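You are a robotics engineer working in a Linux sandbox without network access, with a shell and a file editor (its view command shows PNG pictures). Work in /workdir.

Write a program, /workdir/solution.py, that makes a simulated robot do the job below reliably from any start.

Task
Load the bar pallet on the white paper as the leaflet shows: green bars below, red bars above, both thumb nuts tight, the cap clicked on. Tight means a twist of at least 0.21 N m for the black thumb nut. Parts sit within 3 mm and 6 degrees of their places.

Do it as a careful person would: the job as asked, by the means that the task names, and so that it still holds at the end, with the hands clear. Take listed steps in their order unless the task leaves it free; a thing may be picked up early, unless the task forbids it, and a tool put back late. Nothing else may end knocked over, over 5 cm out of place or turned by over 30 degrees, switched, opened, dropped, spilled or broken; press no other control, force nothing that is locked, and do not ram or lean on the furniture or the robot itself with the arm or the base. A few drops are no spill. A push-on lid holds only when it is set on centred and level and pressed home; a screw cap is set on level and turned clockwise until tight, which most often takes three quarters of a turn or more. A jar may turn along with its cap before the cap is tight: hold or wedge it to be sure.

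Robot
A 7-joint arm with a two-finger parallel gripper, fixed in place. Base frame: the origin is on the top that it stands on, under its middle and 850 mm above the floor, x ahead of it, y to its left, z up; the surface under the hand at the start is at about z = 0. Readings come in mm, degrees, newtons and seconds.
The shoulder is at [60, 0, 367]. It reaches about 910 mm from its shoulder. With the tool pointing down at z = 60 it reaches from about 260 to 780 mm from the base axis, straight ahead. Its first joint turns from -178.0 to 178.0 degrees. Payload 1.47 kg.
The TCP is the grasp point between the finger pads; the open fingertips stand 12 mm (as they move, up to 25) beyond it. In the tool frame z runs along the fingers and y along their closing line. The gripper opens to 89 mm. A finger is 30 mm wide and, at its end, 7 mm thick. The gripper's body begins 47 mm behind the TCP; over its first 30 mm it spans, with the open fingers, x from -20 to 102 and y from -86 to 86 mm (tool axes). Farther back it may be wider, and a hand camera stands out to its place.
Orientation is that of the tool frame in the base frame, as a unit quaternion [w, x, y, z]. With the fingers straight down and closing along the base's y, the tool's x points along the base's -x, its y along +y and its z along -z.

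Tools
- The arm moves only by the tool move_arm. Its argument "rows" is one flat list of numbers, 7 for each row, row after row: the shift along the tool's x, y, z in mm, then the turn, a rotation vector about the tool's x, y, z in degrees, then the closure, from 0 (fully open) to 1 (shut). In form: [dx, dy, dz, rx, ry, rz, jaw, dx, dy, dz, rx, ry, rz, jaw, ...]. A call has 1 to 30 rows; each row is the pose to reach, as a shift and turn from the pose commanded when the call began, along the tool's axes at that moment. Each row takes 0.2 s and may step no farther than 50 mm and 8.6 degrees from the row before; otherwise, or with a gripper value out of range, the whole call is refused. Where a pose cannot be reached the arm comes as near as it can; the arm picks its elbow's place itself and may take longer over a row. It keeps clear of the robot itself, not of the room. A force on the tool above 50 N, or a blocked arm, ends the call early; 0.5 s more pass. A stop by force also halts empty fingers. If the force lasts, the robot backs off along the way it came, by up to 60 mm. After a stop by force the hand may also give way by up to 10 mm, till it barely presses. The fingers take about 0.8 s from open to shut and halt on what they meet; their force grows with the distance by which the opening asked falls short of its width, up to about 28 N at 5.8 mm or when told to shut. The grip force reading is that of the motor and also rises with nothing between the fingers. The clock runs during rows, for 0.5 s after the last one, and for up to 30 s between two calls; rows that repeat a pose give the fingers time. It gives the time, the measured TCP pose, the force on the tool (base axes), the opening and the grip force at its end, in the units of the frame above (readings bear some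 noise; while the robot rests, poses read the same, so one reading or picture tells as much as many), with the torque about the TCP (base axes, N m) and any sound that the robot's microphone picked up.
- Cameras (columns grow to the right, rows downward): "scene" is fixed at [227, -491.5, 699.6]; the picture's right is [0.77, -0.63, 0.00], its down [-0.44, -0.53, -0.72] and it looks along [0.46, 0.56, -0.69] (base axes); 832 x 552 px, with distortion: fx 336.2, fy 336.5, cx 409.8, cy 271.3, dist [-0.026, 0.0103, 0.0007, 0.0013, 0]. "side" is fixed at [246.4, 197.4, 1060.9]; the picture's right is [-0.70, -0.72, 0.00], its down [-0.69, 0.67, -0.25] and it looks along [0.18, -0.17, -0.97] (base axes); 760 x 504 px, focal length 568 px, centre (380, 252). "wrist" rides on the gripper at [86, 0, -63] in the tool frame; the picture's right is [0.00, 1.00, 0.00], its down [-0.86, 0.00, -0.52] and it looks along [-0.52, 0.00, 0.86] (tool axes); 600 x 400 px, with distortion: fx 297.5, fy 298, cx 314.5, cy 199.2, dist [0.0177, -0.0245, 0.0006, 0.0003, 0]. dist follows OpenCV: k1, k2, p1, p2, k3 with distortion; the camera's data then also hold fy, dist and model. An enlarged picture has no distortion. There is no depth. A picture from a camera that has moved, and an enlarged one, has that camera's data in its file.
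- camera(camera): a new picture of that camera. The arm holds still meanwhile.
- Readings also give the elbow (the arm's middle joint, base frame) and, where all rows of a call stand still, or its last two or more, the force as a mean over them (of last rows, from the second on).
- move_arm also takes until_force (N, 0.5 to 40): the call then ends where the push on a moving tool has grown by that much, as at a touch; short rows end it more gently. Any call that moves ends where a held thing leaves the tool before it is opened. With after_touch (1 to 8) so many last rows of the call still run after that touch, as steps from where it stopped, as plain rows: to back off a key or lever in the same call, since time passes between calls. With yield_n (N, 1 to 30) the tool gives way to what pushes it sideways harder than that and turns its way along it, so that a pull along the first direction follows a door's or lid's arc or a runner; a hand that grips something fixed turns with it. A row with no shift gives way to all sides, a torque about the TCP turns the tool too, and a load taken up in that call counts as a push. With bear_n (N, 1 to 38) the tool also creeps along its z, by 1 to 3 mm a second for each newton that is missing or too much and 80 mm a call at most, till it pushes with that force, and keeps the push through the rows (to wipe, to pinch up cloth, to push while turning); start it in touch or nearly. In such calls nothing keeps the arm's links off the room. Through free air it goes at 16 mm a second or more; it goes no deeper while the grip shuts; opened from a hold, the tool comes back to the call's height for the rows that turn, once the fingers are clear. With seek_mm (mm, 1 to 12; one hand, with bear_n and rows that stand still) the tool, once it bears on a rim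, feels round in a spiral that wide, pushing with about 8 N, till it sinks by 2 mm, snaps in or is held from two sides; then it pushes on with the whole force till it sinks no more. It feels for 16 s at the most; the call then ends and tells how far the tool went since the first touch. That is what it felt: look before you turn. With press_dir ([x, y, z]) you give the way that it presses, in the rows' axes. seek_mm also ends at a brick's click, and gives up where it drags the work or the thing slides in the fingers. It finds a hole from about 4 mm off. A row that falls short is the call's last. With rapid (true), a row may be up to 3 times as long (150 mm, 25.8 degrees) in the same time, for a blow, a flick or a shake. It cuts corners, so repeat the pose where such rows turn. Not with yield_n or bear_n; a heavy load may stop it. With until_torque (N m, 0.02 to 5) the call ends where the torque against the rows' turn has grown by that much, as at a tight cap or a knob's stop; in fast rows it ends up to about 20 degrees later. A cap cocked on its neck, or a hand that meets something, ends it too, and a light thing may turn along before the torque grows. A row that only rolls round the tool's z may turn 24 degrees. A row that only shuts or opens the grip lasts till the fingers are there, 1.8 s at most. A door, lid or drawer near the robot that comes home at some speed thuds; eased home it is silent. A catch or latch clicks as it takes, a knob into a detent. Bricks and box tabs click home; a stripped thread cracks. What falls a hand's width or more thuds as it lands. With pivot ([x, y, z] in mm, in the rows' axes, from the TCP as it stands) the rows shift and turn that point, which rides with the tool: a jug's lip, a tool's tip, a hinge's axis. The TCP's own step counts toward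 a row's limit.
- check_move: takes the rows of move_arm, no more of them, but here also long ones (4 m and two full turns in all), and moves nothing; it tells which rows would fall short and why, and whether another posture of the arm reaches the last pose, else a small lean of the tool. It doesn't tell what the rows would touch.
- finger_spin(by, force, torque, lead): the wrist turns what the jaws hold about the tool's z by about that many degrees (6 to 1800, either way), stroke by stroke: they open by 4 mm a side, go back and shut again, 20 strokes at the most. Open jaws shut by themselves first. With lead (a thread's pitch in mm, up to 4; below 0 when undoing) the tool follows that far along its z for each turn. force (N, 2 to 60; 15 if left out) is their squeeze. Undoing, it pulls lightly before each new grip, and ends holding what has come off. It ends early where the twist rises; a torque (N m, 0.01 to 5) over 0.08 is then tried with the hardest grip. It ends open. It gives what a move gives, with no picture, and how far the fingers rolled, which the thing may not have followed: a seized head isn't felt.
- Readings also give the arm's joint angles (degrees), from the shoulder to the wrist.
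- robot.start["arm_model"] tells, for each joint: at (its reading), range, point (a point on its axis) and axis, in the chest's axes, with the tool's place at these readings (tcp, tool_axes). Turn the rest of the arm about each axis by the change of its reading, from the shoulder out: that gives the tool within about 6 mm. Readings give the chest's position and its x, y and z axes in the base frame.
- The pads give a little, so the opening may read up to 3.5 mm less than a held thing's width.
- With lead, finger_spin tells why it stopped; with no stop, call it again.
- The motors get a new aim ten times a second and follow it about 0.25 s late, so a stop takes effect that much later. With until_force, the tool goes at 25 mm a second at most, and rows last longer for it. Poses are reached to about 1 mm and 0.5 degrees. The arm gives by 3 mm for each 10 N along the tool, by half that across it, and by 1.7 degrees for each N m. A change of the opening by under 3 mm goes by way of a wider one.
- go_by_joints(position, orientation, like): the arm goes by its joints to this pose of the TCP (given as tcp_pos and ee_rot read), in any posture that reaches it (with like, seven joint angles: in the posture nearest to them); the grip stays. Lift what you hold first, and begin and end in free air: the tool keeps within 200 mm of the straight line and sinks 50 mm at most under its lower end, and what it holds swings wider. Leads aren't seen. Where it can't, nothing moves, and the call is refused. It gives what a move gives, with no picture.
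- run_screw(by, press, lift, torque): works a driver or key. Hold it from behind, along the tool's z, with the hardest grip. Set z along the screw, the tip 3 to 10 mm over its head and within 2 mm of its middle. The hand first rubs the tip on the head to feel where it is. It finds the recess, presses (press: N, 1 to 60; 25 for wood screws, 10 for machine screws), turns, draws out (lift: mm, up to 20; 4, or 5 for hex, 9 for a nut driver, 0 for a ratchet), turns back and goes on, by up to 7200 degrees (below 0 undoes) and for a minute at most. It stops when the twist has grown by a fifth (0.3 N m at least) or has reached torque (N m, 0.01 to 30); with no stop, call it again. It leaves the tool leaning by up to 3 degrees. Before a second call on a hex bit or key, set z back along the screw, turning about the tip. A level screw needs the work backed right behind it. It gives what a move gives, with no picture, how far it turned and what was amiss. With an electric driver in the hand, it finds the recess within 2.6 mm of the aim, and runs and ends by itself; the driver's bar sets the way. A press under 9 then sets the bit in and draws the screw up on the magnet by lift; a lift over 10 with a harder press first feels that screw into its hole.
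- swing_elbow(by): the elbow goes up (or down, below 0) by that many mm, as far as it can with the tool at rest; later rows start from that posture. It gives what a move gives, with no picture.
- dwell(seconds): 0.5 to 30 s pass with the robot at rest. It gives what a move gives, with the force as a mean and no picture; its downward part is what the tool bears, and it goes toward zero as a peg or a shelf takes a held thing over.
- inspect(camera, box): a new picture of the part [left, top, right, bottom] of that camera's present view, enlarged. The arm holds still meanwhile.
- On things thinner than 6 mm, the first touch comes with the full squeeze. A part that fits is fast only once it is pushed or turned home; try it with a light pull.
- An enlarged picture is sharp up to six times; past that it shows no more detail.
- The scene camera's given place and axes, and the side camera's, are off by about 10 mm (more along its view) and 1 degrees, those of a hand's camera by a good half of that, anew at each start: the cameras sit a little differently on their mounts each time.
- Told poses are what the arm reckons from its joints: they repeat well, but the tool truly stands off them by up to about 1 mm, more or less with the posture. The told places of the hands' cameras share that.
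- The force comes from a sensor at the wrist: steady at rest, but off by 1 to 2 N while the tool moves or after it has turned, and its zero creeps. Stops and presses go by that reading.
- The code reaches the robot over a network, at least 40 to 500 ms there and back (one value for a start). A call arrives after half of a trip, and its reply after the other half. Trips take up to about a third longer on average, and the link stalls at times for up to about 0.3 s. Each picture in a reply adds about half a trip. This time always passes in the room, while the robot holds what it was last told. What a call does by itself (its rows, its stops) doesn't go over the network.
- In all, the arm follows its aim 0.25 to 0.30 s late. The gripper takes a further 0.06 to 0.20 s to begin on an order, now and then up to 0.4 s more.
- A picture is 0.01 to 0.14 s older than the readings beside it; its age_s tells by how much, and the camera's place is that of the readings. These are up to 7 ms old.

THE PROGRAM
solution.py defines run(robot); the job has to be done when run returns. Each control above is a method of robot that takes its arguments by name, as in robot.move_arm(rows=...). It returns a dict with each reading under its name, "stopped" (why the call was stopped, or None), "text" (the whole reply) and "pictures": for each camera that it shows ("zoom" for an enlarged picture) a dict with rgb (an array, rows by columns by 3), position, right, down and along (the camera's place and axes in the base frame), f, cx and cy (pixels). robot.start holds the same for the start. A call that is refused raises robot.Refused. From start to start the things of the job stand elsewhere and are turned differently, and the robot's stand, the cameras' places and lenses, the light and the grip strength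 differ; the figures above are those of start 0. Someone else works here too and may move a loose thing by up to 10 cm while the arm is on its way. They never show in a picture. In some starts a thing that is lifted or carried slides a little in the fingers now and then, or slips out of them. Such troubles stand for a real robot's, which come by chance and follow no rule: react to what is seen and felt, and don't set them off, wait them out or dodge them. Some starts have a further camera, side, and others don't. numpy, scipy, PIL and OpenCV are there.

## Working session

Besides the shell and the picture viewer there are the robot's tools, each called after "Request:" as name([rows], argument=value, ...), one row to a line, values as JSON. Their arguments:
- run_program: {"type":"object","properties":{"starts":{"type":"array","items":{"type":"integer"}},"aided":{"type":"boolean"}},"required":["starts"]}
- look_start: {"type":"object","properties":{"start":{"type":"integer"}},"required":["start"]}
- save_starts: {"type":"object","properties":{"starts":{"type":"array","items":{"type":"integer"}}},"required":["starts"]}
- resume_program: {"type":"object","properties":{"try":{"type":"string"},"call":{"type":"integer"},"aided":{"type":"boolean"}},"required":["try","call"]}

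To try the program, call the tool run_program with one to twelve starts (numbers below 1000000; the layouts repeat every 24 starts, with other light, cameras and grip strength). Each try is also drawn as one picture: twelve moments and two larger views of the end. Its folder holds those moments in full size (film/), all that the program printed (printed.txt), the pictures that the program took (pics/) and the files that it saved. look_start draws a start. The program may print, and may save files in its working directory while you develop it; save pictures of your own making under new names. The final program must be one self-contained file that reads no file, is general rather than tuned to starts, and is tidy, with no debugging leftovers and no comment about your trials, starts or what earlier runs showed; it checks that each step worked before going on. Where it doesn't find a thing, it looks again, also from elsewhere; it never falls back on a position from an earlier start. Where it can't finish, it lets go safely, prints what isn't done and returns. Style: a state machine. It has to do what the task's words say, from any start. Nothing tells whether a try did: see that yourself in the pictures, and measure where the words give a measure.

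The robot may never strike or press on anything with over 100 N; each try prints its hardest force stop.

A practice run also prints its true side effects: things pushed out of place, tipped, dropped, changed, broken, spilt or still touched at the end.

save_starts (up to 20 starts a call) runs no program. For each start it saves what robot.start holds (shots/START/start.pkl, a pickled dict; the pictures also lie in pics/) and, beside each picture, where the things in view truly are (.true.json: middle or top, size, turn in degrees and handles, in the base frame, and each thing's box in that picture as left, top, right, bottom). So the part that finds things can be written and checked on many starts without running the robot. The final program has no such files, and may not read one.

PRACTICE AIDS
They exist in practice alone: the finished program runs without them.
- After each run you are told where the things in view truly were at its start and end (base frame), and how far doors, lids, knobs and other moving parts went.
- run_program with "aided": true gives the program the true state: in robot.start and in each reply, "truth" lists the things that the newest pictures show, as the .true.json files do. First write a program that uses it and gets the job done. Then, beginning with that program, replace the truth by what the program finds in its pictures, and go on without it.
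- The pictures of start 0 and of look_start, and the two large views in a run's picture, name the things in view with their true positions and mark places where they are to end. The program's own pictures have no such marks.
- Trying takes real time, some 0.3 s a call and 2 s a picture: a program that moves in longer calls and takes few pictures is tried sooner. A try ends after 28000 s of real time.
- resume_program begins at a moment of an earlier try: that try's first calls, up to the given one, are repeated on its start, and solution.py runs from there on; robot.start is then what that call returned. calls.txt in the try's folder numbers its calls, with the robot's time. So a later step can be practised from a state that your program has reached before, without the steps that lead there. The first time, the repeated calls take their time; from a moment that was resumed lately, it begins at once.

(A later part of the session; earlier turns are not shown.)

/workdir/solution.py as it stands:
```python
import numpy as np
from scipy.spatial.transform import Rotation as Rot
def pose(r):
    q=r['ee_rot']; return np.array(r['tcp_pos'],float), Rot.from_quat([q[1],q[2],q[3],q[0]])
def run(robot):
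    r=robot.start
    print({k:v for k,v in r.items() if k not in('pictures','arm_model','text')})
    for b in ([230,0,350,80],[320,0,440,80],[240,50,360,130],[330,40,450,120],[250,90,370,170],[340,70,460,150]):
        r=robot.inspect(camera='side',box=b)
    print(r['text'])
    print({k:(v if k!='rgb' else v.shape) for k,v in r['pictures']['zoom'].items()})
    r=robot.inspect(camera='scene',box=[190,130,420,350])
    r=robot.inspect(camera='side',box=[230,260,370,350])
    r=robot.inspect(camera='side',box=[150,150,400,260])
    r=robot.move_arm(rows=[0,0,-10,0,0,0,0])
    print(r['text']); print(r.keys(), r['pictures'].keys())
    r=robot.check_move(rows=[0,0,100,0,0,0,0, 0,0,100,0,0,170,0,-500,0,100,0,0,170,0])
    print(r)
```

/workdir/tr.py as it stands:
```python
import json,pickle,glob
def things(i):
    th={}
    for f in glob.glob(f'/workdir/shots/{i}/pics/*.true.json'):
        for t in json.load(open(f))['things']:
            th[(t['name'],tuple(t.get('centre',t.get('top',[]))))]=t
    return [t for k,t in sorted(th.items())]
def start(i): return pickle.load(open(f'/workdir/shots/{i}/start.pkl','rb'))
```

Request:
run_program(starts=[4], aided=true)

```text
start 4: the program ran to its end; ended at 3 s after 11 calls; force stops 0; side effects: none; picture: runs/004_start4/film.png
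truly, at the start (base frame, mm): green anodised bar middle [214.0, 260.0, 17.0], turned -89.0 degrees; green anodised bar middle [262.0, 56.0, 17.0], turned -94.0 degrees; green anodised bar middle [214.0, 160.0, 17.0], turned -90.0 degrees; green anodised bar middle [462.0, 130.0, 13.0], turned -163.0 degrees; green anodised bar middle [338.0, 114.0, 17.0], turned -90.0 degrees; red anodised bar middle [346.0, 260.0, 17.0], turned -91.0 degrees; red anodised bar middle [537.0, 159.0, 13.0], turned 1.0 degrees; red anodised bar middle [341.0, 185.0, 17.0], turned -54.0 degrees; red anodised bar middle [221.0, -34.0, 13.0], turned -179.0 degrees; red anodised bar middle [440.0, -42.0, 13.0], turned 124.0 degrees; yellow divider middle [513.0, 615.0, 22.0], turned -90.0 degrees; white strap middle [513.0, 365.0, 20.0], turned -90.0 degrees; black thumb nut middle [374.0, 428.0, 8.0], turned -121.0 degrees; black thumb nut middle [403.0, 580.0, 8.0], turned -131.0 degrees; blue cap middle [347.0, 602.0, 9.0], turned -20.0 degrees; network lead middle [420.0, -174.0, 37.0]
truly, at the end (base frame, mm): green anodised bar middle [214.0, 260.0, 17.0], turned -89.0 degrees; green anodised bar middle [262.0, 56.0, 17.0], turned -94.0 degrees; green anodised bar middle [214.0, 160.0, 17.0], turned -90.0 degrees; green anodised bar middle [462.0, 130.0, 13.0], turned -163.0 degrees; green anodised bar middle [338.0, 114.0, 17.0], turned -90.0 degrees; red anodised bar middle [346.0, 260.0, 17.0], turned -91.0 degrees; red anodised bar middle [537.0, 159.0, 13.0], turned 1.0 degrees; red anodised bar middle [341.0, 185.0, 17.0], turned -54.0 degrees; red anodised bar middle [221.0, -34.0, 13.0], turned -179.0 degrees; red anodised bar middle [440.0, -42.0, 13.0], turned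 124.0 degrees; yellow divider middle [513.0, 615.0, 22.0], turned -90.0 degrees; white strap middle [513.0, 365.0, 20.0], turned -90.0 degrees; black thumb nut middle [374.0, 428.0, 8.0], turned -121.0 degrees; black thumb nut middle [403.0, 580.0, 8.0], turned -131.0 degrees; blue cap middle [347.0, 602.0, 9.0], turned -20.0 degrees; network lead middle [420.0, -174.0, 37.0]
l short': 'row 3 (row 3: joint 1 at its end (1 is at the shoulder); short by 180.0 mm and 0.0 degrees; no clear posture reaches the last pose from here)', 'truth': [{'name': 'green anodised bar', 'centre': [214.0, 260.0, 17.0], 'size': [25.0, 105.0, 25.0], 'yaw': -89.0, 'tilt': 0, 'foot_top_z': [4.0, 29.0]}, {'name': 'green anodised bar', 'centre': [262.0, 56.0, 17.0], 'size': [25.0, 105.0, 25.0], 'yaw': -94.0, 'tilt': 0, 'foot_top_z': [4.0, 29.0]}, {'name': 'green anodised bar', 'centre': [214.0, 160.0, 17.0], 'size': [25.0, 105.0, 25.0], 'yaw': -90.0, 'tilt': 0, 'foot_top_z': [4.0, 29.0]}, {'name': 'green anodised bar', 'centre': [462.0, 130.0, 13.0], 'size': [25.0, 105.0, 25.0], 'yaw': -163.0, 'tilt': 0, 'foot_top_z': [0.0, 25.0]}, {'name': 'green anodised bar', 'centre': [338.0, 114.0, 17.0], 'size': [25.0, 105.0, 25.0], 'yaw': -90.0, 'tilt': 0, 'foot_top_z': [4.0, 29.0]}, {'name': 'red anodised bar', 'centre': [346.0, 260.0, 17.0], 'size': [25.0, 105.0, 25.0], 'yaw': -91.0, 'tilt': 0, 'foot_top_z': [4.0, 29.0]}, {'name': 'red anodised bar', 'centre': [537.0, 159.0, 13.0], 'size': [25.0, 105.0, 25.0], 'yaw': 1.0, 'tilt': 0, 'foot_top_z': [0.0, 25.0]}, {'name': 'red anodised bar', 'centre': [341.0, 185.0, 17.0], 'size': [25.0, 105.0, 25.0], 'yaw': -54.0, 'tilt': 0, 'foot_top_z': [4.0, 29.0]}, {'name': 'red anodised bar', 'centre': [221.0, -34.0, 13.0], 'size': [25.0, 105.0, 25.0], 'yaw': -179.0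, 'tilt': 0, 'foot_top_z': [0.0, 25.0]}, {'name': 'red anodised bar', 'centre': [440.0, -42.0, 13.0], 'size': [25.0, 105.0, 25.0], 'yaw': 124.0, 'tilt': 0, 'foot_top_z': [0.0, 25.0]}, {'name': 'yellow divider', 'centre': [513.0, 615.0, 22.0], 'size': [220.0, 50.0, 11.0], 'yaw': -90.0, 'tilt': 0, 'foot_top_z': [16.0, 27.0]}, {'name': 'white strap', 'centre': [513.0, 365.0, 20.0], 'size': [220.0, 50.0, 8.0], 'yaw': -90.0, 'tilt': 0, 'foot_top_z': [16.0, 24.0]}, {'name': 'black thumb nut', 'centre': [374.0, 428.0, 8.0], 'size': [32.0, 30.0, 16.0], 'yaw': -121.0, 'tilt': 0, 'foot_top_z': [0.0, 16.0]}, {'name': 'black thumb nut', 'centre': [403.0, 580.0, 8.0], 'size': [32.0, 30.0, 16.0], 'yaw': -131.0, 'tilt': 0, 'foot_top_z': [0.0, 16.0]}, {'name': 'blue cap', 'centre': [347.0, 602.0, 9.0], 'size': [20.0, 20.0, 18.0], 'yaw': -20.0, 'tilt': 0, 'foot_top_z': [0.0, 18.0]}, {'name': 'network lead', 'centre': [420.0, -174.0, 37.0], 'corners': [[566.0, -182.0, -10.0], [566.0, -182.0, -10.0], [298.0, -201.0, 114.0], [298.0, -221.0, 115.0]], 'top_z': 116.0}], 'pictures': {}}
```

```bash
cd /workdir; ls -R runs/004_start4; cat runs/004_start4/calls.txt; cut -c1-900 runs/004_start4/printed.txt | sed 's/.truth.*//' 
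```

```text
runs/004_start4:
calls.txt
film
film.png
pics
printed.txt
solution.py

runs/004_start4/film:
00_0s.png
01_0s.png
02_0s.png
03_0s.png
04_0s.png
05_0s.png
06_3s.png
07_3s.png
08_3s.png
09_3s.png
10_3s.png
11_3s.png

runs/004_start4/pics:
000_scene.json
000_scene.png
000_side.json
000_side.png
000_wrist.json
000_wrist.png
001_zoom.json
001_zoom.png
002_zoom.json
002_zoom.png
003_zoom.json
003_zoom.png
004_zoom.json
004_zoom.png
005_zoom.json
005_zoom.png
006_zoom.json
006_zoom.png
007_zoom.json
007_zoom.png
008_zoom.json
008_zoom.png
009_zoom.json
009_zoom.png
1 0.1 s inspect
2 0.3 s inspect
3 0.6 s inspect
4 0.8 s inspect
5 1.0 s inspect
6 1.3 s inspect
7 1.5 s inspect
8 1.7 s inspect
9 1.9 s inspect
10 2.9 s move_arm
11 3.1 s check_move
{'stopped': None, 't': 0.0, 'tcp_pos': [461.2, 37.6, 268.4], 'ee_rot': [0.001, 0.002, 1.0, 0.001], 'force': [0.0, 0.0, 0.0], 'torque': [0.0, 0.0, 0.0], 'opening': 88.8, 'grip_force': 0.0, 'joint angles': [84.3, -32.5, -72.8, 134.3, -35.7, 61.5, -146.5], 'elbow': [96.0, -148.9, 621.7], 'chest position': [0.0, -0.2, 367.2], 'chest axes': [[1.0, -0.0002, 0.0], [0.0002, 1.0, 0.0], [0.0, 0.0, 1.0]], 
6.30 times; it has an f, cx and cy of its own
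{'position': array([  -6.2,  284.9, 1407.3]), 'right': array([-0.0393, -0.9992,  0.    ]), 'down': array([-0.9706,  0.0382, -0.2375]), 'along': array([ 0.2373, -0.0093, -0.9714]), 'f': 4361.9, 'cx': 254.0, 'cy': 1146.6, 'age_s': 0.038, 'rgb': (504, 760, 3)}
t: 2.9
tcp_pos: [460.7, 37.7, 278.2]
ee_rot: [0.002, 0.002, 1.0, 0.002]
force: [-0.2, 0.2, 0.0]
torque: [-0.03, -0.02, 0.0]
opening: 88.8
grip_force: 0.0
joint angles: [83.2, -33.1, -70.9, 133.6, -35.2, 63.1, -146.6]
elbow: [92.0, -151.0, 622.0]
joints allow a turn about the tool's z of: [340.0, -50.0]
chest position: [0.0, -0.2, 367.2]
chest axes: [[1.0, 0.0, 0.0], [0.0, 1.0, 0.0], [0.0, 0.0, 1.0]]
dict_keys(['stopped', 'text', 't', 'tcp_pos', 'ee_rot', 'force', 'torque', 'opening', 'grip_force', 'joint angles', 'elbow', "joints allow a turn about the tool's z of", 'chest position', 'chest axes', 
{'stopped': None, 'text': 'would fall short: row 3 (row 3: joint 1 at its end (1 is at the shoulder); short by 180.0 mm and 0.0 degrees; no clear posture reaches the last pose from here)', 'would fall short': 'row 3 (row 3: joint 1 at its end (1 is at the shoulder); short by 180.0 mm and 0.0 degrees; no clear posture reaches the last pose from here)', 
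```

```bash
cd /workdir; cat > mont.py <<'E'
import cv2,sys,numpy as np
def mont(files,out,cols=3,sc=1.0,label=True):
    ims=[]
    for f in files:
        im=cv2.imread(f) if isinstance(f,str) else f
        im=cv2.resize(im,None,fx=sc,fy=sc,interpolation=cv2.INTER_AREA if sc<1 else cv2.INTER_CUBIC)
        if label and isinstance(f,str): cv2.putText(im,f.split('/')[-1][:14],(3,14),0,0.45,(0,255,255),1)
        ims.append(im)
    h=max(i.shape[0] for i in ims); w=max(i.shape[1] for i in ims)
    ims=[cv2.copyMakeBorder(im,0,h-im.shape[0],0,w-im.shape[1],0) for im in ims]
    while len(ims)%cols: ims.append(np.zeros_like(ims[0]))
    cv2.imwrite(out,np.vstack([np.hstack(ims[r:r+cols]) for r in range(0,len(ims),cols)]))
if __name__=='__main__':
    mont(sys.argv[4:],sys.argv[1],int(sys.argv[2]),float(sys.argv[3]))
E
python3 mont.py tmp/a.png 2 1 runs/004_start4/pics/00[1-6]_zoom.png
```

```text
(no output)
```

View /workdir/tmp/a.png

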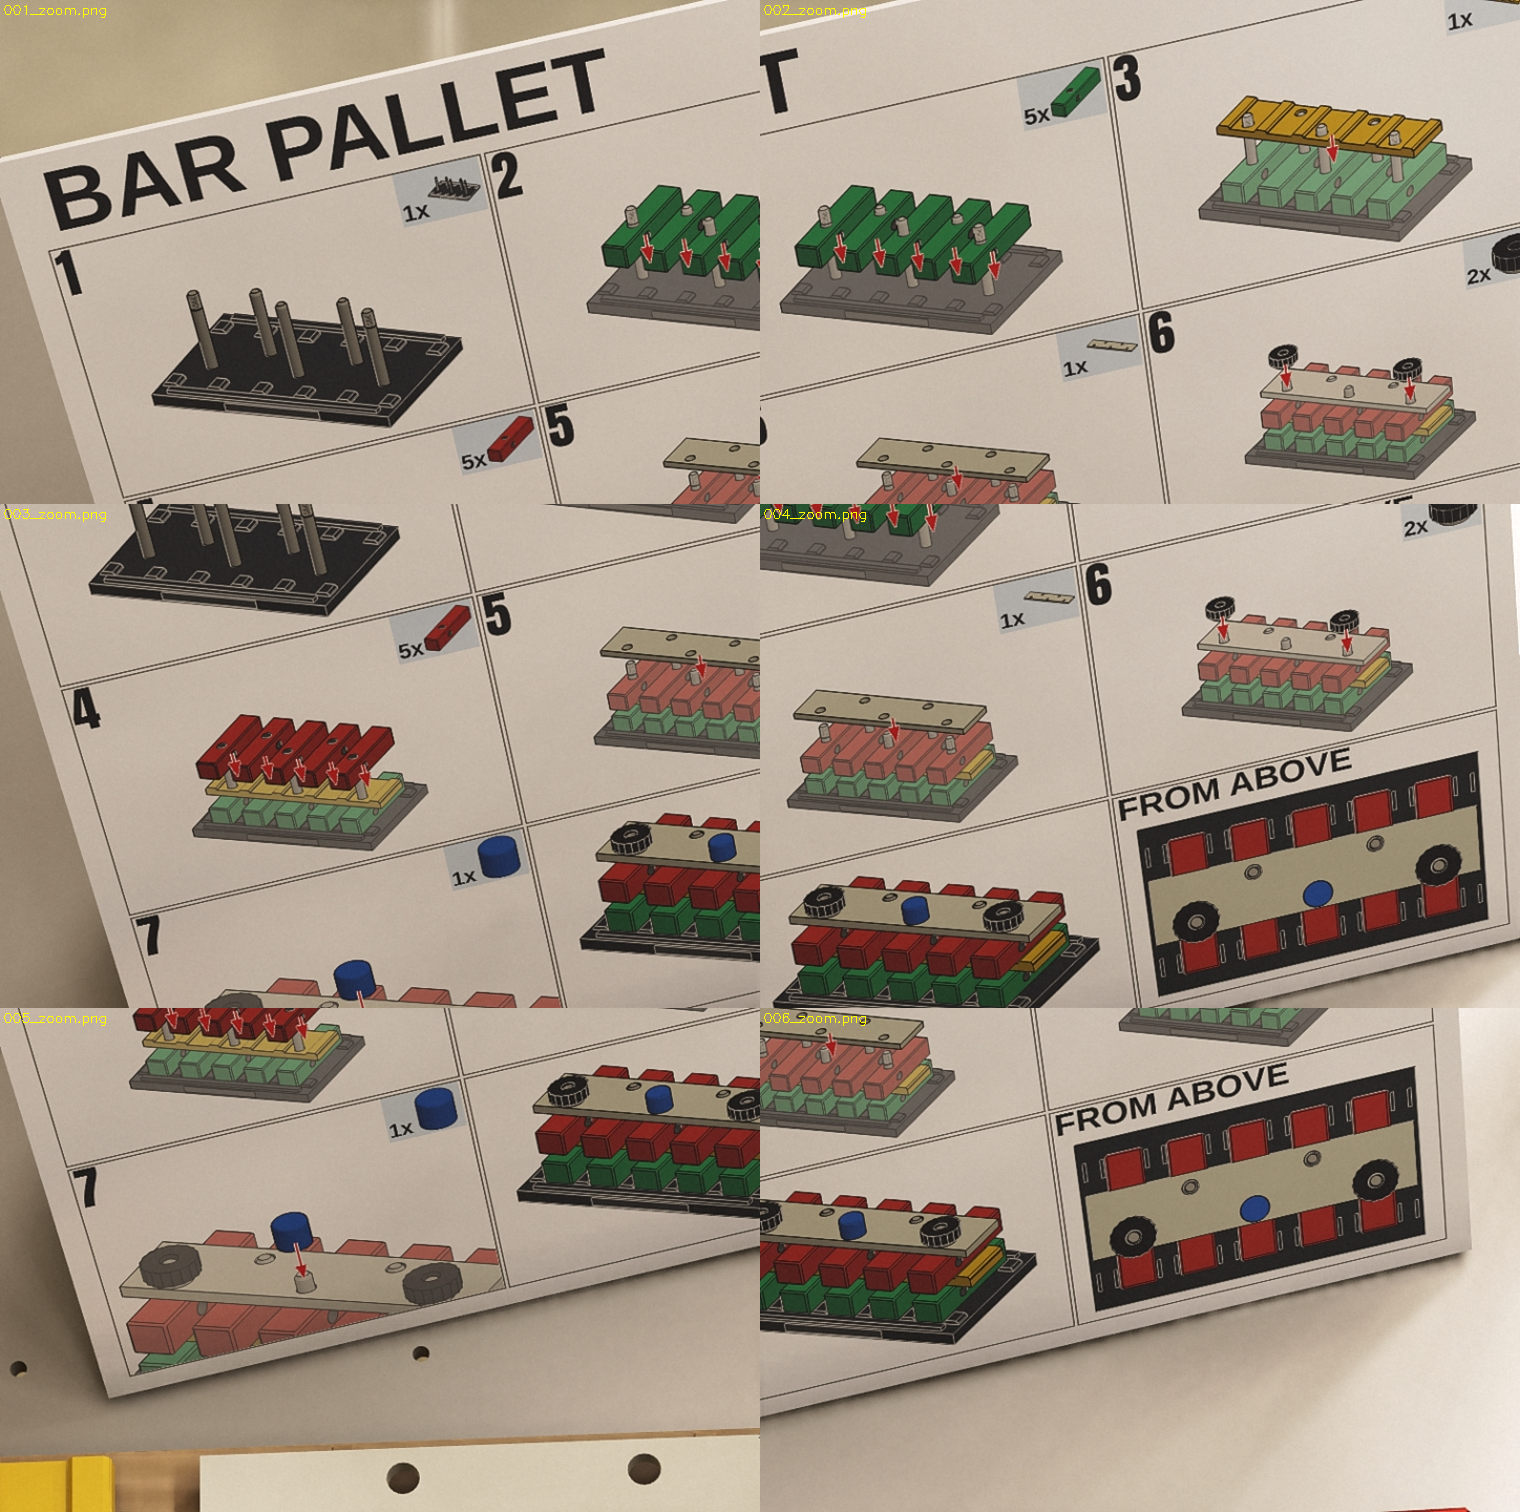

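```bash
cd /workdir; python3 mont.py tmp/a.png 2 1 runs/004_start4/pics/00[7-9]_zoom.png shots/4/pics/000_wrist.png
```

```text
(no output)
```

View /workdir/tmp/a.png

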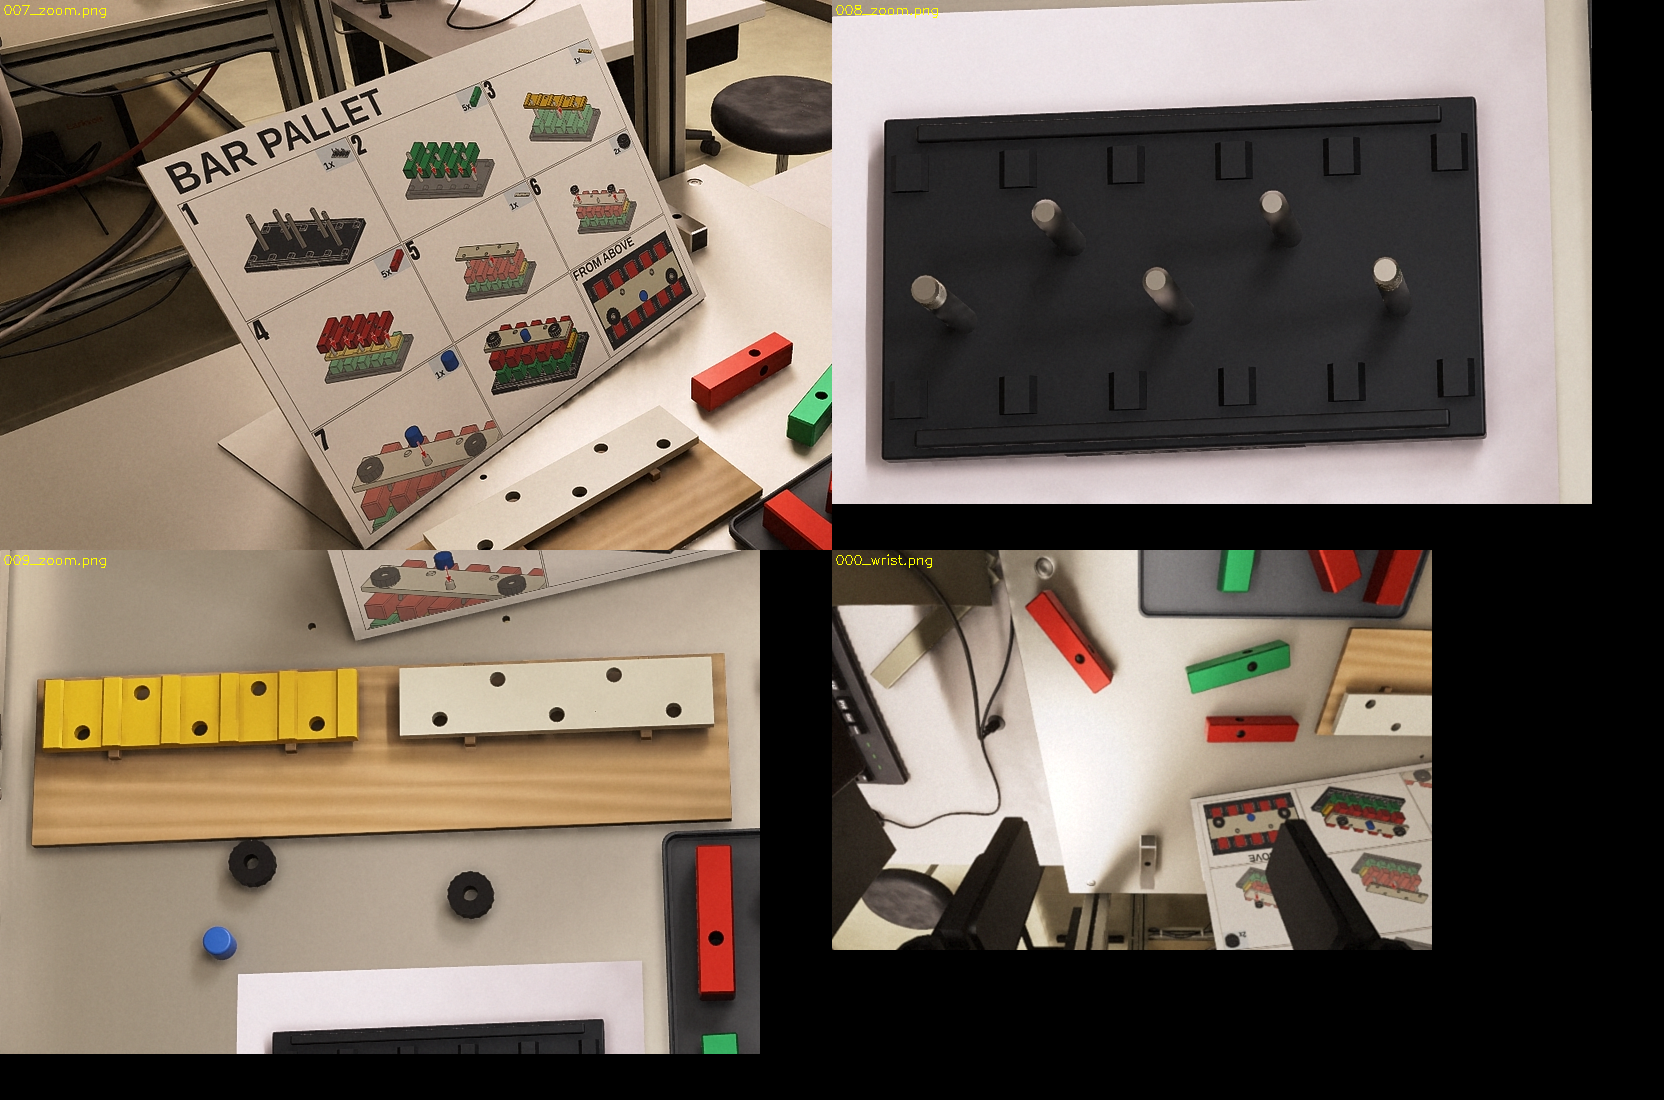

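```bash
cd /workdir; mkdir -p ex; cat > ex/lib0.py <<'E'
import numpy as np, pickle, time
from scipy.spatial.transform import Rotation as Rot
def down(yaw,tilt=0):
    """tool x points along base angle yaw; tilt about tool y"""
    c,s=np.cos(np.radians(yaw)),np.sin(np.radians(yaw))
    R=np.array([[c,s,0],[s,-c,0],[0,0,-1]]).T
    return R@Rot.from_rotvec([0,np.radians(tilt),0]).as_matrix()
class A:
    def __init__(s,robot):
        s.rb=robot; s.r=robot.start; s.jaw=0; s.log=[]; s.n=0
    @property
    def p(s): return np.array(s.r['tcp_pos'],float)
    @property
    def R(s):
        q=s.r['ee_rot']; return Rot.from_quat([q[1],q[2],q[3],q[0]]).as_matrix()
    def show(s,tag=''):
        r=s.r
        print(tag,r['t'],r['tcp_pos'],r['ee_rot'],'F',r['force'],'T',r['torque'],'o',r['opening'],r['grip_force'],'J',r['joint angles'],r.get("joints allow a turn about the tool's z of"),r['stopped'],r.get('sound',''))
    def call(s,name,**k):
        s.r=getattr(s.rb,name)(**k); return s.r
    def go(s,p,R=None,jaw=None,step=40,roll=None,show=True,**k):
        R=s.R if R is None else R
        if jaw is not None: s.jaw=jaw
        d=s.R.T@(np.array(p,float)-s.p); w=Rot.from_matrix(s.R.T@R).as_rotvec(degrees=True)
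        if roll is not None and w[2]*roll<0: w=w*(1-360/np.linalg.norm(w))
        n=int(max(1,np.ceil(np.linalg.norm(d)/step),np.ceil(np.linalg.norm(w)/8)))
        if n>30:
            f=29/n; R1=s.R@Rot.from_rotvec(w*f,degrees=True).as_matrix()
            s.call('move_arm',rows=[float(x) for i in range(1,30) for x in [*(d*i/n),*(w*i/n),s.jaw]],**k)
            return s.go(p,R,step=step,**k)
        s.call('move_arm',rows=[float(x) for i in range(1,n+1) for x in [*(d*i/n),*(w*i/n),s.jaw]],**k)
        if show: s.show('go %s'%np.round(p,1))
    def grip(s,jaw):
        s.jaw=jaw; s.call('move_arm',rows=[0,0,0,0,0,0,jaw]); s.show('grip')
    def pic(s,cam='wrist',box=None):
        r=s.rb.camera(camera=cam) if box is None else s.rb.inspect(camera=cam,box=[int(b) for b in box])
        pc=dict(list(r['pictures'].values())[0]); s.n+=1
        pc.update(tcp=s.p,R=s.R,opening=s.r['opening'],joints=s.r['joint angles'],cam=cam,n=s.n)
        s.log.append({k:v for k,v in pc.items() if k!='rgb'}); pickle.dump(s.log,open('log.pkl','wb'))
        return pc
def proj(c,P):
    d=np.atleast_2d(P)-c['position']; z=d@c['along']
    return np.stack([c['cx']+c['f']*(d@c['right'])/z,c['cy']+c.get('fy',c['f'])*(d@c['down'])/z],1)
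def boxat(c,P,w):
    u,v=proj(c,P)[0]; H,W=c['rgb'].shape[:2]; h=w*H/W
    u=np.clip(u,w/2,W-w/2); v=np.clip(v,h/2,H-h/2)
    return [u-w/2,v-h/2,u+w/2,v+h/2]
E
cat > ex/e1.py <<'E'
def run(robot):
    a=A(robot); sc=robot.start['pictures']['scene']
    print(sc['position'],sc['along'])
    t0=time.time()
    P=np.array([218,452,0.])
    a.go([400,300,260],down(180))
    print(a.r['text'])
    a.go([218+30,452,200],down(180)); a.pic()
    for yaw in (180,90,0):
        R=down(yaw)
        a.go(P+[0,0,150]-R[:,0]*10,R); c=a.pic(); a.pic('wrist',boxat(c,P+[0,0,80],300))
    a.go([330,452,200],down(0))
    cp=sc['position']; az=np.degrees(np.arctan2(cp[1]-452,cp[0]-330))
    for yaw in (az-90,az):
        a.go([330,452,200],down(yaw))
        for j in (0,0.72):
            a.grip(j); a.pic('scene',boxat(sc,a.p+[0,0,50],260))
            if yaw==az: a.pic()
    print(time.time()-t0)
E
cat ex/lib0.py ex/e1.py > solution.py
```

```text
(no output)
```

Request:
run_program(starts=[4])

```text
start 4: the program ran to its end; ended at 26 s after 25 calls; force stops 0; side effects: none; picture: runs/005_start4/film.png
truly, at the start (base frame, mm): green anodised bar middle [214.0, 260.0, 17.0], turned -89.0 degrees; green anodised bar middle [262.0, 56.0, 17.0], turned -94.0 degrees; green anodised bar middle [214.0, 160.0, 17.0], turned -90.0 degrees; green anodised bar middle [462.0, 130.0, 13.0], turned -163.0 degrees; green anodised bar middle [338.0, 114.0, 17.0], turned -90.0 degrees; red anodised bar middle [346.0, 260.0, 17.0], turned -91.0 degrees; red anodised bar middle [537.0, 159.0, 13.0], turned 1.0 degrees; red anodised bar middle [341.0, 185.0, 17.0], turned -54.0 degrees; red anodised bar middle [221.0, -34.0, 13.0], turned -179.0 degrees; red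 anodised bar middle [440.0, -42.0, 13.0], turned 124.0 degrees; yellow divider middle [513.0, 615.0, 22.0], turned -90.0 degrees; white strap middle [513.0, 365.0, 20.0], turned -90.0 degrees; black thumb nut middle [374.0, 428.0, 8.0], turned -121.0 degrees; black thumb nut middle [403.0, 580.0, 8.0], turned -131.0 degrees; blue cap middle [347.0, 602.0, 9.0], turned -20.0 degrees; network lead middle [420.0, -174.0, 37.0]
truly, at the end (base frame, mm): green anodised bar middle [214.0, 260.0, 17.0], turned -89.0 degrees; green anodised bar middle [262.0, 56.0, 17.0], turned -94.0 degrees; green anodised bar middle [214.0, 160.0, 17.0], turned -90.0 degrees; green anodised bar middle [462.0, 130.0, 13.0], turned -163.0 degrees; green anodised bar middle [338.0, 114.0, 17.0], turned -90.0 degrees; red anodised bar middle [346.0, 260.0, 17.0], turned -91.0 degrees; red anodised bar middle [537.0, 159.0, 13.0], turned 1.0 degrees; red anodised bar middle [341.0, 185.0, 17.0], turned -54.0 degrees; red anodised bar middle [221.0, -34.0, 13.0], turned -179.0 degrees; red anodised bar middle [440.0, -42.0, 13.0], turned 124.0 degrees; yellow divider middle [513.0, 615.0, 22.0], turned -90.0 degrees; white strap middle [513.0, 365.0, 20.0], turned -90.0 degrees; black thumb nut middle [374.0, 428.0, 8.0], turned -121.0 degrees; black thumb nut middle [403.0, 580.0, 8.0], turned -131.0 degrees; blue cap middle [347.0, 602.0, 9.0], turned -20.0 degrees; bar pallet middle [218.0, 452.0, 46.0], turned -90.0 degrees
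ot: [-0.001, 0.001, 1.0, -0.002]
force: [0.1, -0.1, -0.5]
torque: [-0.01, 0.01, 0.0]
opening: 88.8
grip_force: 0.0
joint angles: [141.3, -10.7, -97.8, 126.3, -13.3, 53.1, -128.4]
elbow: [140.1, 1.8, 654.1]
joints allow a turn about the tool's z of: [310.0, -80.0]
chest position: [0.0, -0.2, 367.2]
chest axes: [[1.0, 0.0001, 0.0], [-0.0001, 1.0, 0.0], [0.0, 0.0, 1.0]]
go [248 452 200] 4.1 [251.9, 448.3, 202.1] [-0.001, -0.001, 1.0, 0.003] F [0.1, -0.3, -0.2] T [0.05, 0.03, 0.0] o 88.8 0.1 J [175.3, -64.9, -90.8, 117.5, -67.8, 77.7, -69.8] [240.0, -100.0] None 
go [228. 452. 150.] 5.2 [251.9, 448.1, 198.6] [0.003, 0.003, 1.0, 0.005] F [0.2, -0.1, -0.4] T [0.01, 0.02, 0.0] o 88.8 0.1 J [175.3, -68.0, -89.7, 117.7, -70.7, 79.8, -68.2] [240.0, -100.0] None 
go [218. 442. 150.] 6.8 [248.7, 446.8, 193.0] [0.003, 0.101, 0.995, 0.004] F [0.5, 0.1, -0.1] T [0.0, 0.08, 0.0] o 88.8 0.0 J [175.4, -64.3, -92.1, 118.6, -68.5, 76.0, -57.4] [230.0, -120.0] None 
go [208. 452. 150.] 8.4 [248.8, 447.3, 190.7] [0.001, 0.203, 0.979, 0.005] F [0.6, 0.3, 0.0] T [-0.04, 0.1, 0.0] o 88.8 0.0 J [175.5, -64.2, -92.5, 118.7, -68.5, 75.5, -45.7] [220.0, -130.0] None 
go [330 452 200] 13.5 [329.6, 452.0, 199.8] [0.001, 1.0, -0.002, 0.001] F [3.3, 0.4, 0.8] T [-0.05, 0.5, 0.0] o 88.8 0.0 J [175.6, -59.3, -98.4, 108.8, -62.6, 73.6, 98.4] [70.0, -270.0] None 
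go [330 452 200] 15.6 [330.1, 451.0, 199.9] [-0.001, 0.886, 0.463, 0.002] F [3.2, 0.2, 0.6] T [-0.03, 0.5, 0.01] o 88.8 0.1 J [174.5, -65.1, -94.5, 108.8, -67.6, 78.0, 44.8] [130.0, -220.0] None 
grip 16.5 [330.0, 451.2, 200.1] [-0.001, 0.887, 0.462, 0.002] F [3.4, 0.3, 0.6] T [-0.06, 0.51, 0.01] o 88.8 0.0 J [174.6, -65.0, -94.5, 108.8, -67.6, 78.0, 45.0] [130.0, -220.0] None 
grip 18.5 [329.9, 451.2, 200.0] [-0.001, 0.887, 0.462, 0.002] F [3.3, 0.3, 0.6] T [-0.05, 0.52, 0.01] o 24.8 0.0 J [174.6, -65.0, -94.5, 108.8, -67.6, 78.0, 45.0] [130.0, -220.0] None 
go [330 452 200] 21.8 [329.7, 452.0, 199.8] [-0.003, 0.302, 0.953, 0.002] F [0.9, -0.1, -0.1] T [0.02, 0.14, -0.01] o 24.8 0.0 J [174.5, -72.8, -89.7, 108.0, -73.4, 84.7, -43.0] [220.0, -130.0] None 
grip 23.3 [329.9, 452.1, 200.3] [-0.003, 0.303, 0.953, 0.002] F [1.0, 0.0, 0.0] T [0.0, 0.16, 0.0] o 88.8 0.1 J [174.5, -72.7, -89.7, 107.9, -73.3, 84.7, -43.0] [220.0, -130.0] None 
grip 25.5 [329.8, 452.1, 200.2] [-0.003, 0.303, 0.953, 0.002] F [1.1, 0.0, 0.0] T [0.0, 0.16, 0.0] o 24.8 0.1 J [174.5, -72.8, -89.7, 107.9, -73.3, 84.7, -43.0] [220.0, -130.0] None 
28.731576204299927
```

```bash
cd /workdir; d=$(ls -d runs/* | tail -1); ls $d $d/pics | tr '\n' ' '; cat $d/printed.txt
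```

```text
runs/005_start4: calls.txt film film.png log.pkl pics printed.txt solution.py  runs/005_start4/pics: 000_scene.json 000_scene.png 000_side.json 000_side.png 000_wrist.json 000_wrist.png 003_wrist.json 003_wrist.png 006_wrist.json 006_wrist.png 007_zoom.json 007_zoom.png 009_wrist.json 009_wrist.png 010_zoom.json 010_zoom.png 012_wrist.json 012_wrist.png 013_zoom.json 013_zoom.png 018_zoom.json 018_zoom.png 020_zoom.json 020_zoom.png 024_zoom.json 024_zoom.png 025_wrist.json 025_wrist.png 028_zoom.json 028_zoom.png 029_wrist.json 029_wrist.png [ 59.2 642.4 540.8] [ 0.6129 -0.5056 -0.6072]
go [400 300 260] 2.1 [399.8, 299.4, 260.4] [-0.001, 0.001, 1.0, -0.002] F [0.1, -0.1, -0.5] T [-0.01, 0.01, 0.0] o 88.8 0.0 J [141.3, -10.7, -97.8, 126.3, -13.3, 53.1, -128.4] [310.0, -80.0] None 
t: 2.1
tcp_pos: [399.8, 299.4, 260.4]
ee_rot: [-0.001, 0.001, 1.0, -0.002]
force: [0.1, -0.1, -0.5]
torque: [-0.01, 0.01, 0.0]
opening: 88.8
grip_force: 0.0
joint angles: [141.3, -10.7, -97.8, 126.3, -13.3, 53.1, -128.4]
elbow: [140.1, 1.8, 654.1]
joints allow a turn about the tool's z of: [310.0, -80.0]
chest position: [0.0, -0.2, 367.2]
chest axes: [[1.0, 0.0001, 0.0], [-0.0001, 1.0, 0.0], [0.0, 0.0, 1.0]]
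go [248 452 200] 4.1 [251.9, 448.3, 202.1] [-0.001, -0.001, 1.0, 0.003] F [0.1, -0.3, -0.2] T [0.05, 0.03, 0.0] o 88.8 0.1 J [175.3, -64.9, -90.8, 117.5, -67.8, 77.7, -69.8] [240.0, -100.0] None 
go [228. 452. 150.] 5.2 [251.9, 448.1, 198.6] [0.003, 0.003, 1.0, 0.005] F [0.2, -0.1, -0.4] T [0.01, 0.02, 0.0] o 88.8 0.1 J [175.3, -68.0, -89.7, 117.7, -70.7, 79.8, -68.2] [240.0, -100.0] None 
go [218. 442. 150.] 6.8 [248.7, 446.8, 193.0] [0.003, 0.101, 0.995, 0.004] F [0.5, 0.1, -0.1] T [0.0, 0.08, 0.0] o 88.8 0.0 J [175.4, -64.3, -92.1, 118.6, -68.5, 76.0, -57.4] [230.0, -120.0] None 
go [208. 452. 150.] 8.4 [248.8, 447.3, 190.7] [0.001, 0.203, 0.979, 0.005] F [0.6, 0.3, 0.0] T [-0.04, 0.1, 0.0] o 88.8 0.0 J [175.5, -64.2, -92.5, 118.7, -68.5, 75.5, -45.7] [220.0, -130.0] None 
go [330 452 200] 13.5 [329.6, 452.0, 199.8] [0.001, 1.0, -0.002, 0.001] F [3.3, 0.4, 0.8] T [-0.05, 0.5, 0.0] o 88.8 0.0 J [175.6, -59.3, -98.4, 108.8, -62.6, 73.6, 98.4] [70.0, -270.0] None 
go [330 452 200] 15.6 [330.1, 451.0, 199.9] [-0.001, 0.886, 0.463, 0.002] F [3.2, 0.2, 0.6] T [-0.03, 0.5, 0.01] o 88.8 0.1 J [174.5, -65.1, -94.5, 108.8, -67.6, 78.0, 44.8] [130.0, -220.0] None 
grip 16.5 [330.0, 451.2, 200.1] [-0.001, 0.887, 0.462, 0.002] F [3.4, 0.3, 0.6] T [-0.06, 0.51, 0.01] o 88.8 0.0 J [174.6, -65.0, -94.5, 108.8, -67.6, 78.0, 45.0] [130.0, -220.0] None 
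grip 18.5 [329.9, 451.2, 200.0] [-0.001, 0.887, 0.462, 0.002] F [3.3, 0.3, 0.6] T [-0.05, 0.52, 0.01] o 24.8 0.0 J [174.6, -65.0, -94.5, 108.8, -67.6, 78.0, 45.0] [130.0, -220.0] None 
go [330 452 200] 21.8 [329.7, 452.0, 199.8] [-0.003, 0.302, 0.953, 0.002] F [0.9, -0.1, -0.1] T [0.02, 0.14, -0.01] o 24.8 0.0 J [174.5, -72.8, -89.7, 108.0, -73.4, 84.7, -43.0] [220.0, -130.0] None 
grip 23.3 [329.9, 452.1, 200.3] [-0.003, 0.303, 0.953, 0.002] F [1.0, 0.0, 0.0] T [0.0, 0.16, 0.0] o 88.8 0.1 J [174.5, -72.7, -89.7, 107.9, -73.3, 84.7, -43.0] [220.0, -130.0] None 
grip 25.5 [329.8, 452.1, 200.2] [-0.003, 0.303, 0.953, 0.002] F [1.1, 0.0, 0.0] T [0.0, 0.16, 0.0] o 24.8 0.1 J [174.5, -72.8, -89.7, 107.9, -73.3, 84.7, -43.0] [220.0, -130.0] None 
28.731576204299927
```

```bash
cd /workdir; d=runs/005_start4/pics; python3 mont.py tmp/a.png 3 0.75 $d/018_zoom.png $d/020_zoom.png $d/024_zoom.png $d/028_zoom.png $d/029_wrist.png $d/012_wrist.png
```

```text
(no output)
```

View /workdir/tmp/a.png

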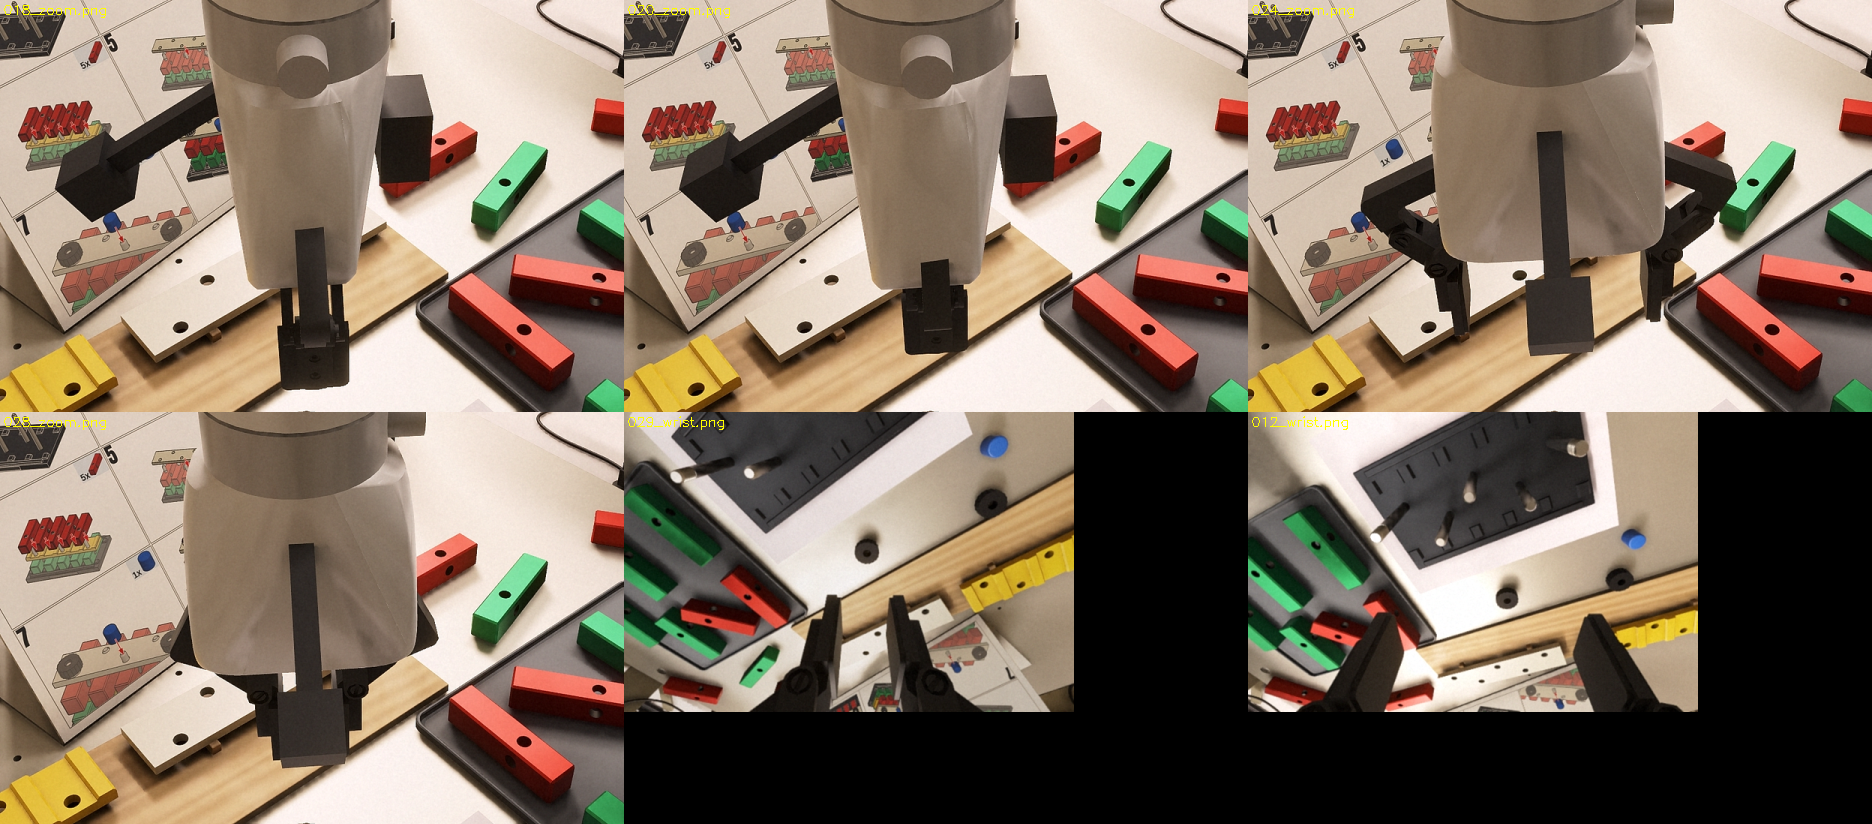

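View /workdir/runs/005_start4/film.png

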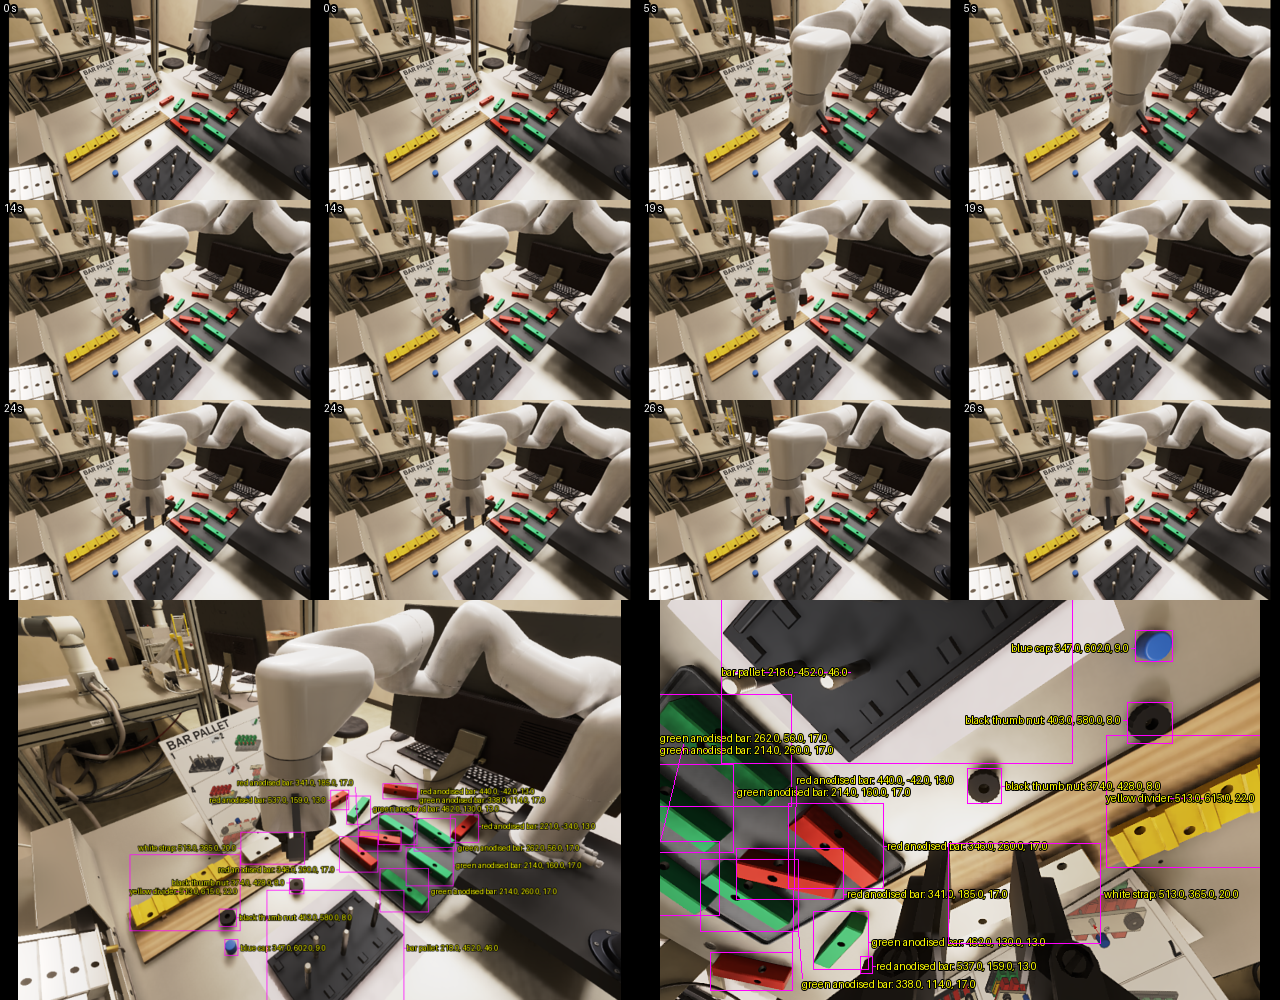

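```bash
cd /workdir; cat > rect.py <<'E'
import numpy as np, cv2
from tr import *
def proj(c,P):
    d=P-c['position']; z=d@c['along']; x=d@c['right']/z; y=d@c['down']/z
    if 'dist' in c:
        k1,k2,p1,p2,k3=c['dist']; r2=x*x+y*y; g=1+k1*r2+k2*r2*r2+k3*r2**3
        x,y=x*g+2*p1*x*y+p2*(r2+2*x*x),y*g+p1*(r2+2*y*y)+2*p2*x*y
    return np.stack([c['cx']+c['f']*x,c['cy']+c.get('fy',c['f'])*y],-1)
def rect(c,z,x0,x1,y0,y1,s):
    X,Y=np.meshgrid(np.arange(x0,x1,s),np.arange(y1,y0,-s))
    uv=proj(c,np.stack([X,Y,X*0+z],-1)).astype(np.float32)
    im=cv2.remap(c['rgb'][...,::-1].copy(),uv[...,0],uv[...,1],cv2.INTER_CUBIC)
    return im
if __name__=='__main__':
    from mont import mont
    ims=[]
    for i,cam in [(2,'side'),(20,'side'),(15,'side'),(12,'side'),(0,'side'),(23,'side')]:
        im=rect(start(i)['pictures'][cam],100,-250,350,-300,300,1.5)
        for k in range(-200,351,100): cv2.line(im,(int((k+250)/1.5),0),(int((k+250)/1.5),400),(0,255,255) if k else (0,0,255),1)
        for k in range(-300,301,100): cv2.line(im,(0,int((300-k)/1.5)),(400,int((300-k)/1.5)),(0,255,255) if k else (0,0,255),1)
        ims.append(im)
    mont(ims,'tmp/a.png',3)
    for i in range(24):
        for t in things(i):
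            if 'anod' in t['name']:
                r=np.hypot(t['centre'][0]-60,t['centre'][1])
                if r<185: print(i,t['centre'],t['yaw'],round(r),end='; ')
E
python3 rect.py
```

```text
0 [229.0, -73.0, 17.0] -137.0 184; 1 [214.0, -90.0, 17.0] -90.0 178; 1 [214.0, -40.0, 17.0] -91.0 159; 2 [214.0, -40.0, 17.0] -89.0 159; 2 [214.0, 10.0, 17.0] -92.0 154; 2 [214.0, 60.0, 17.0] -90.0 165; 3 [214.0, -40.0, 17.0] -90.0 159; 3 [214.0, 10.0, 17.0] -91.0 154; 3 [214.0, 60.0, 17.0] -89.0 165; 4 [221.0, -34.0, 13.0] -179.0 165; 5 [181.0, -105.0, 17.0] -136.0 160; 5 [217.0, -70.0, 17.0] -139.0 172; 7 [176.0, -130.0, 13.0] 89.0 174; 7 [204.0, -47.0, 17.0] -95.0 151; 7 [214.0, 10.0, 17.0] -92.0 154; 11 [230.0, -64.0, 17.0] -136.0 182; 13 [191.0, -16.0, 13.0] -127.0 132; 14 [158.0, -144.0, 17.0] -136.0 174; 14 [194.0, -109.0, 17.0] -134.0 173; 15 [214.0, -40.0, 17.0] -90.0 159; 15 [214.0, 10.0, 17.0] -91.0 154; 17 [214.0, -40.0, 17.0] -89.0 159; 17 [214.0, 60.0, 17.0] -90.0 165; 17 [180.0, -129.0, 13.0] -30.0 176; 18 [214.0, 10.0, 17.0] -91.0 154; 19 [229.0, -73.0, 17.0] -137.0 184; 20 [214.0, 60.0, 17.0] -89.0 165; 20 [181.0, -32.0, 13.0] -75.0 125; 23 [209.0, -27.0, 13.0] -104.0 151; 
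```

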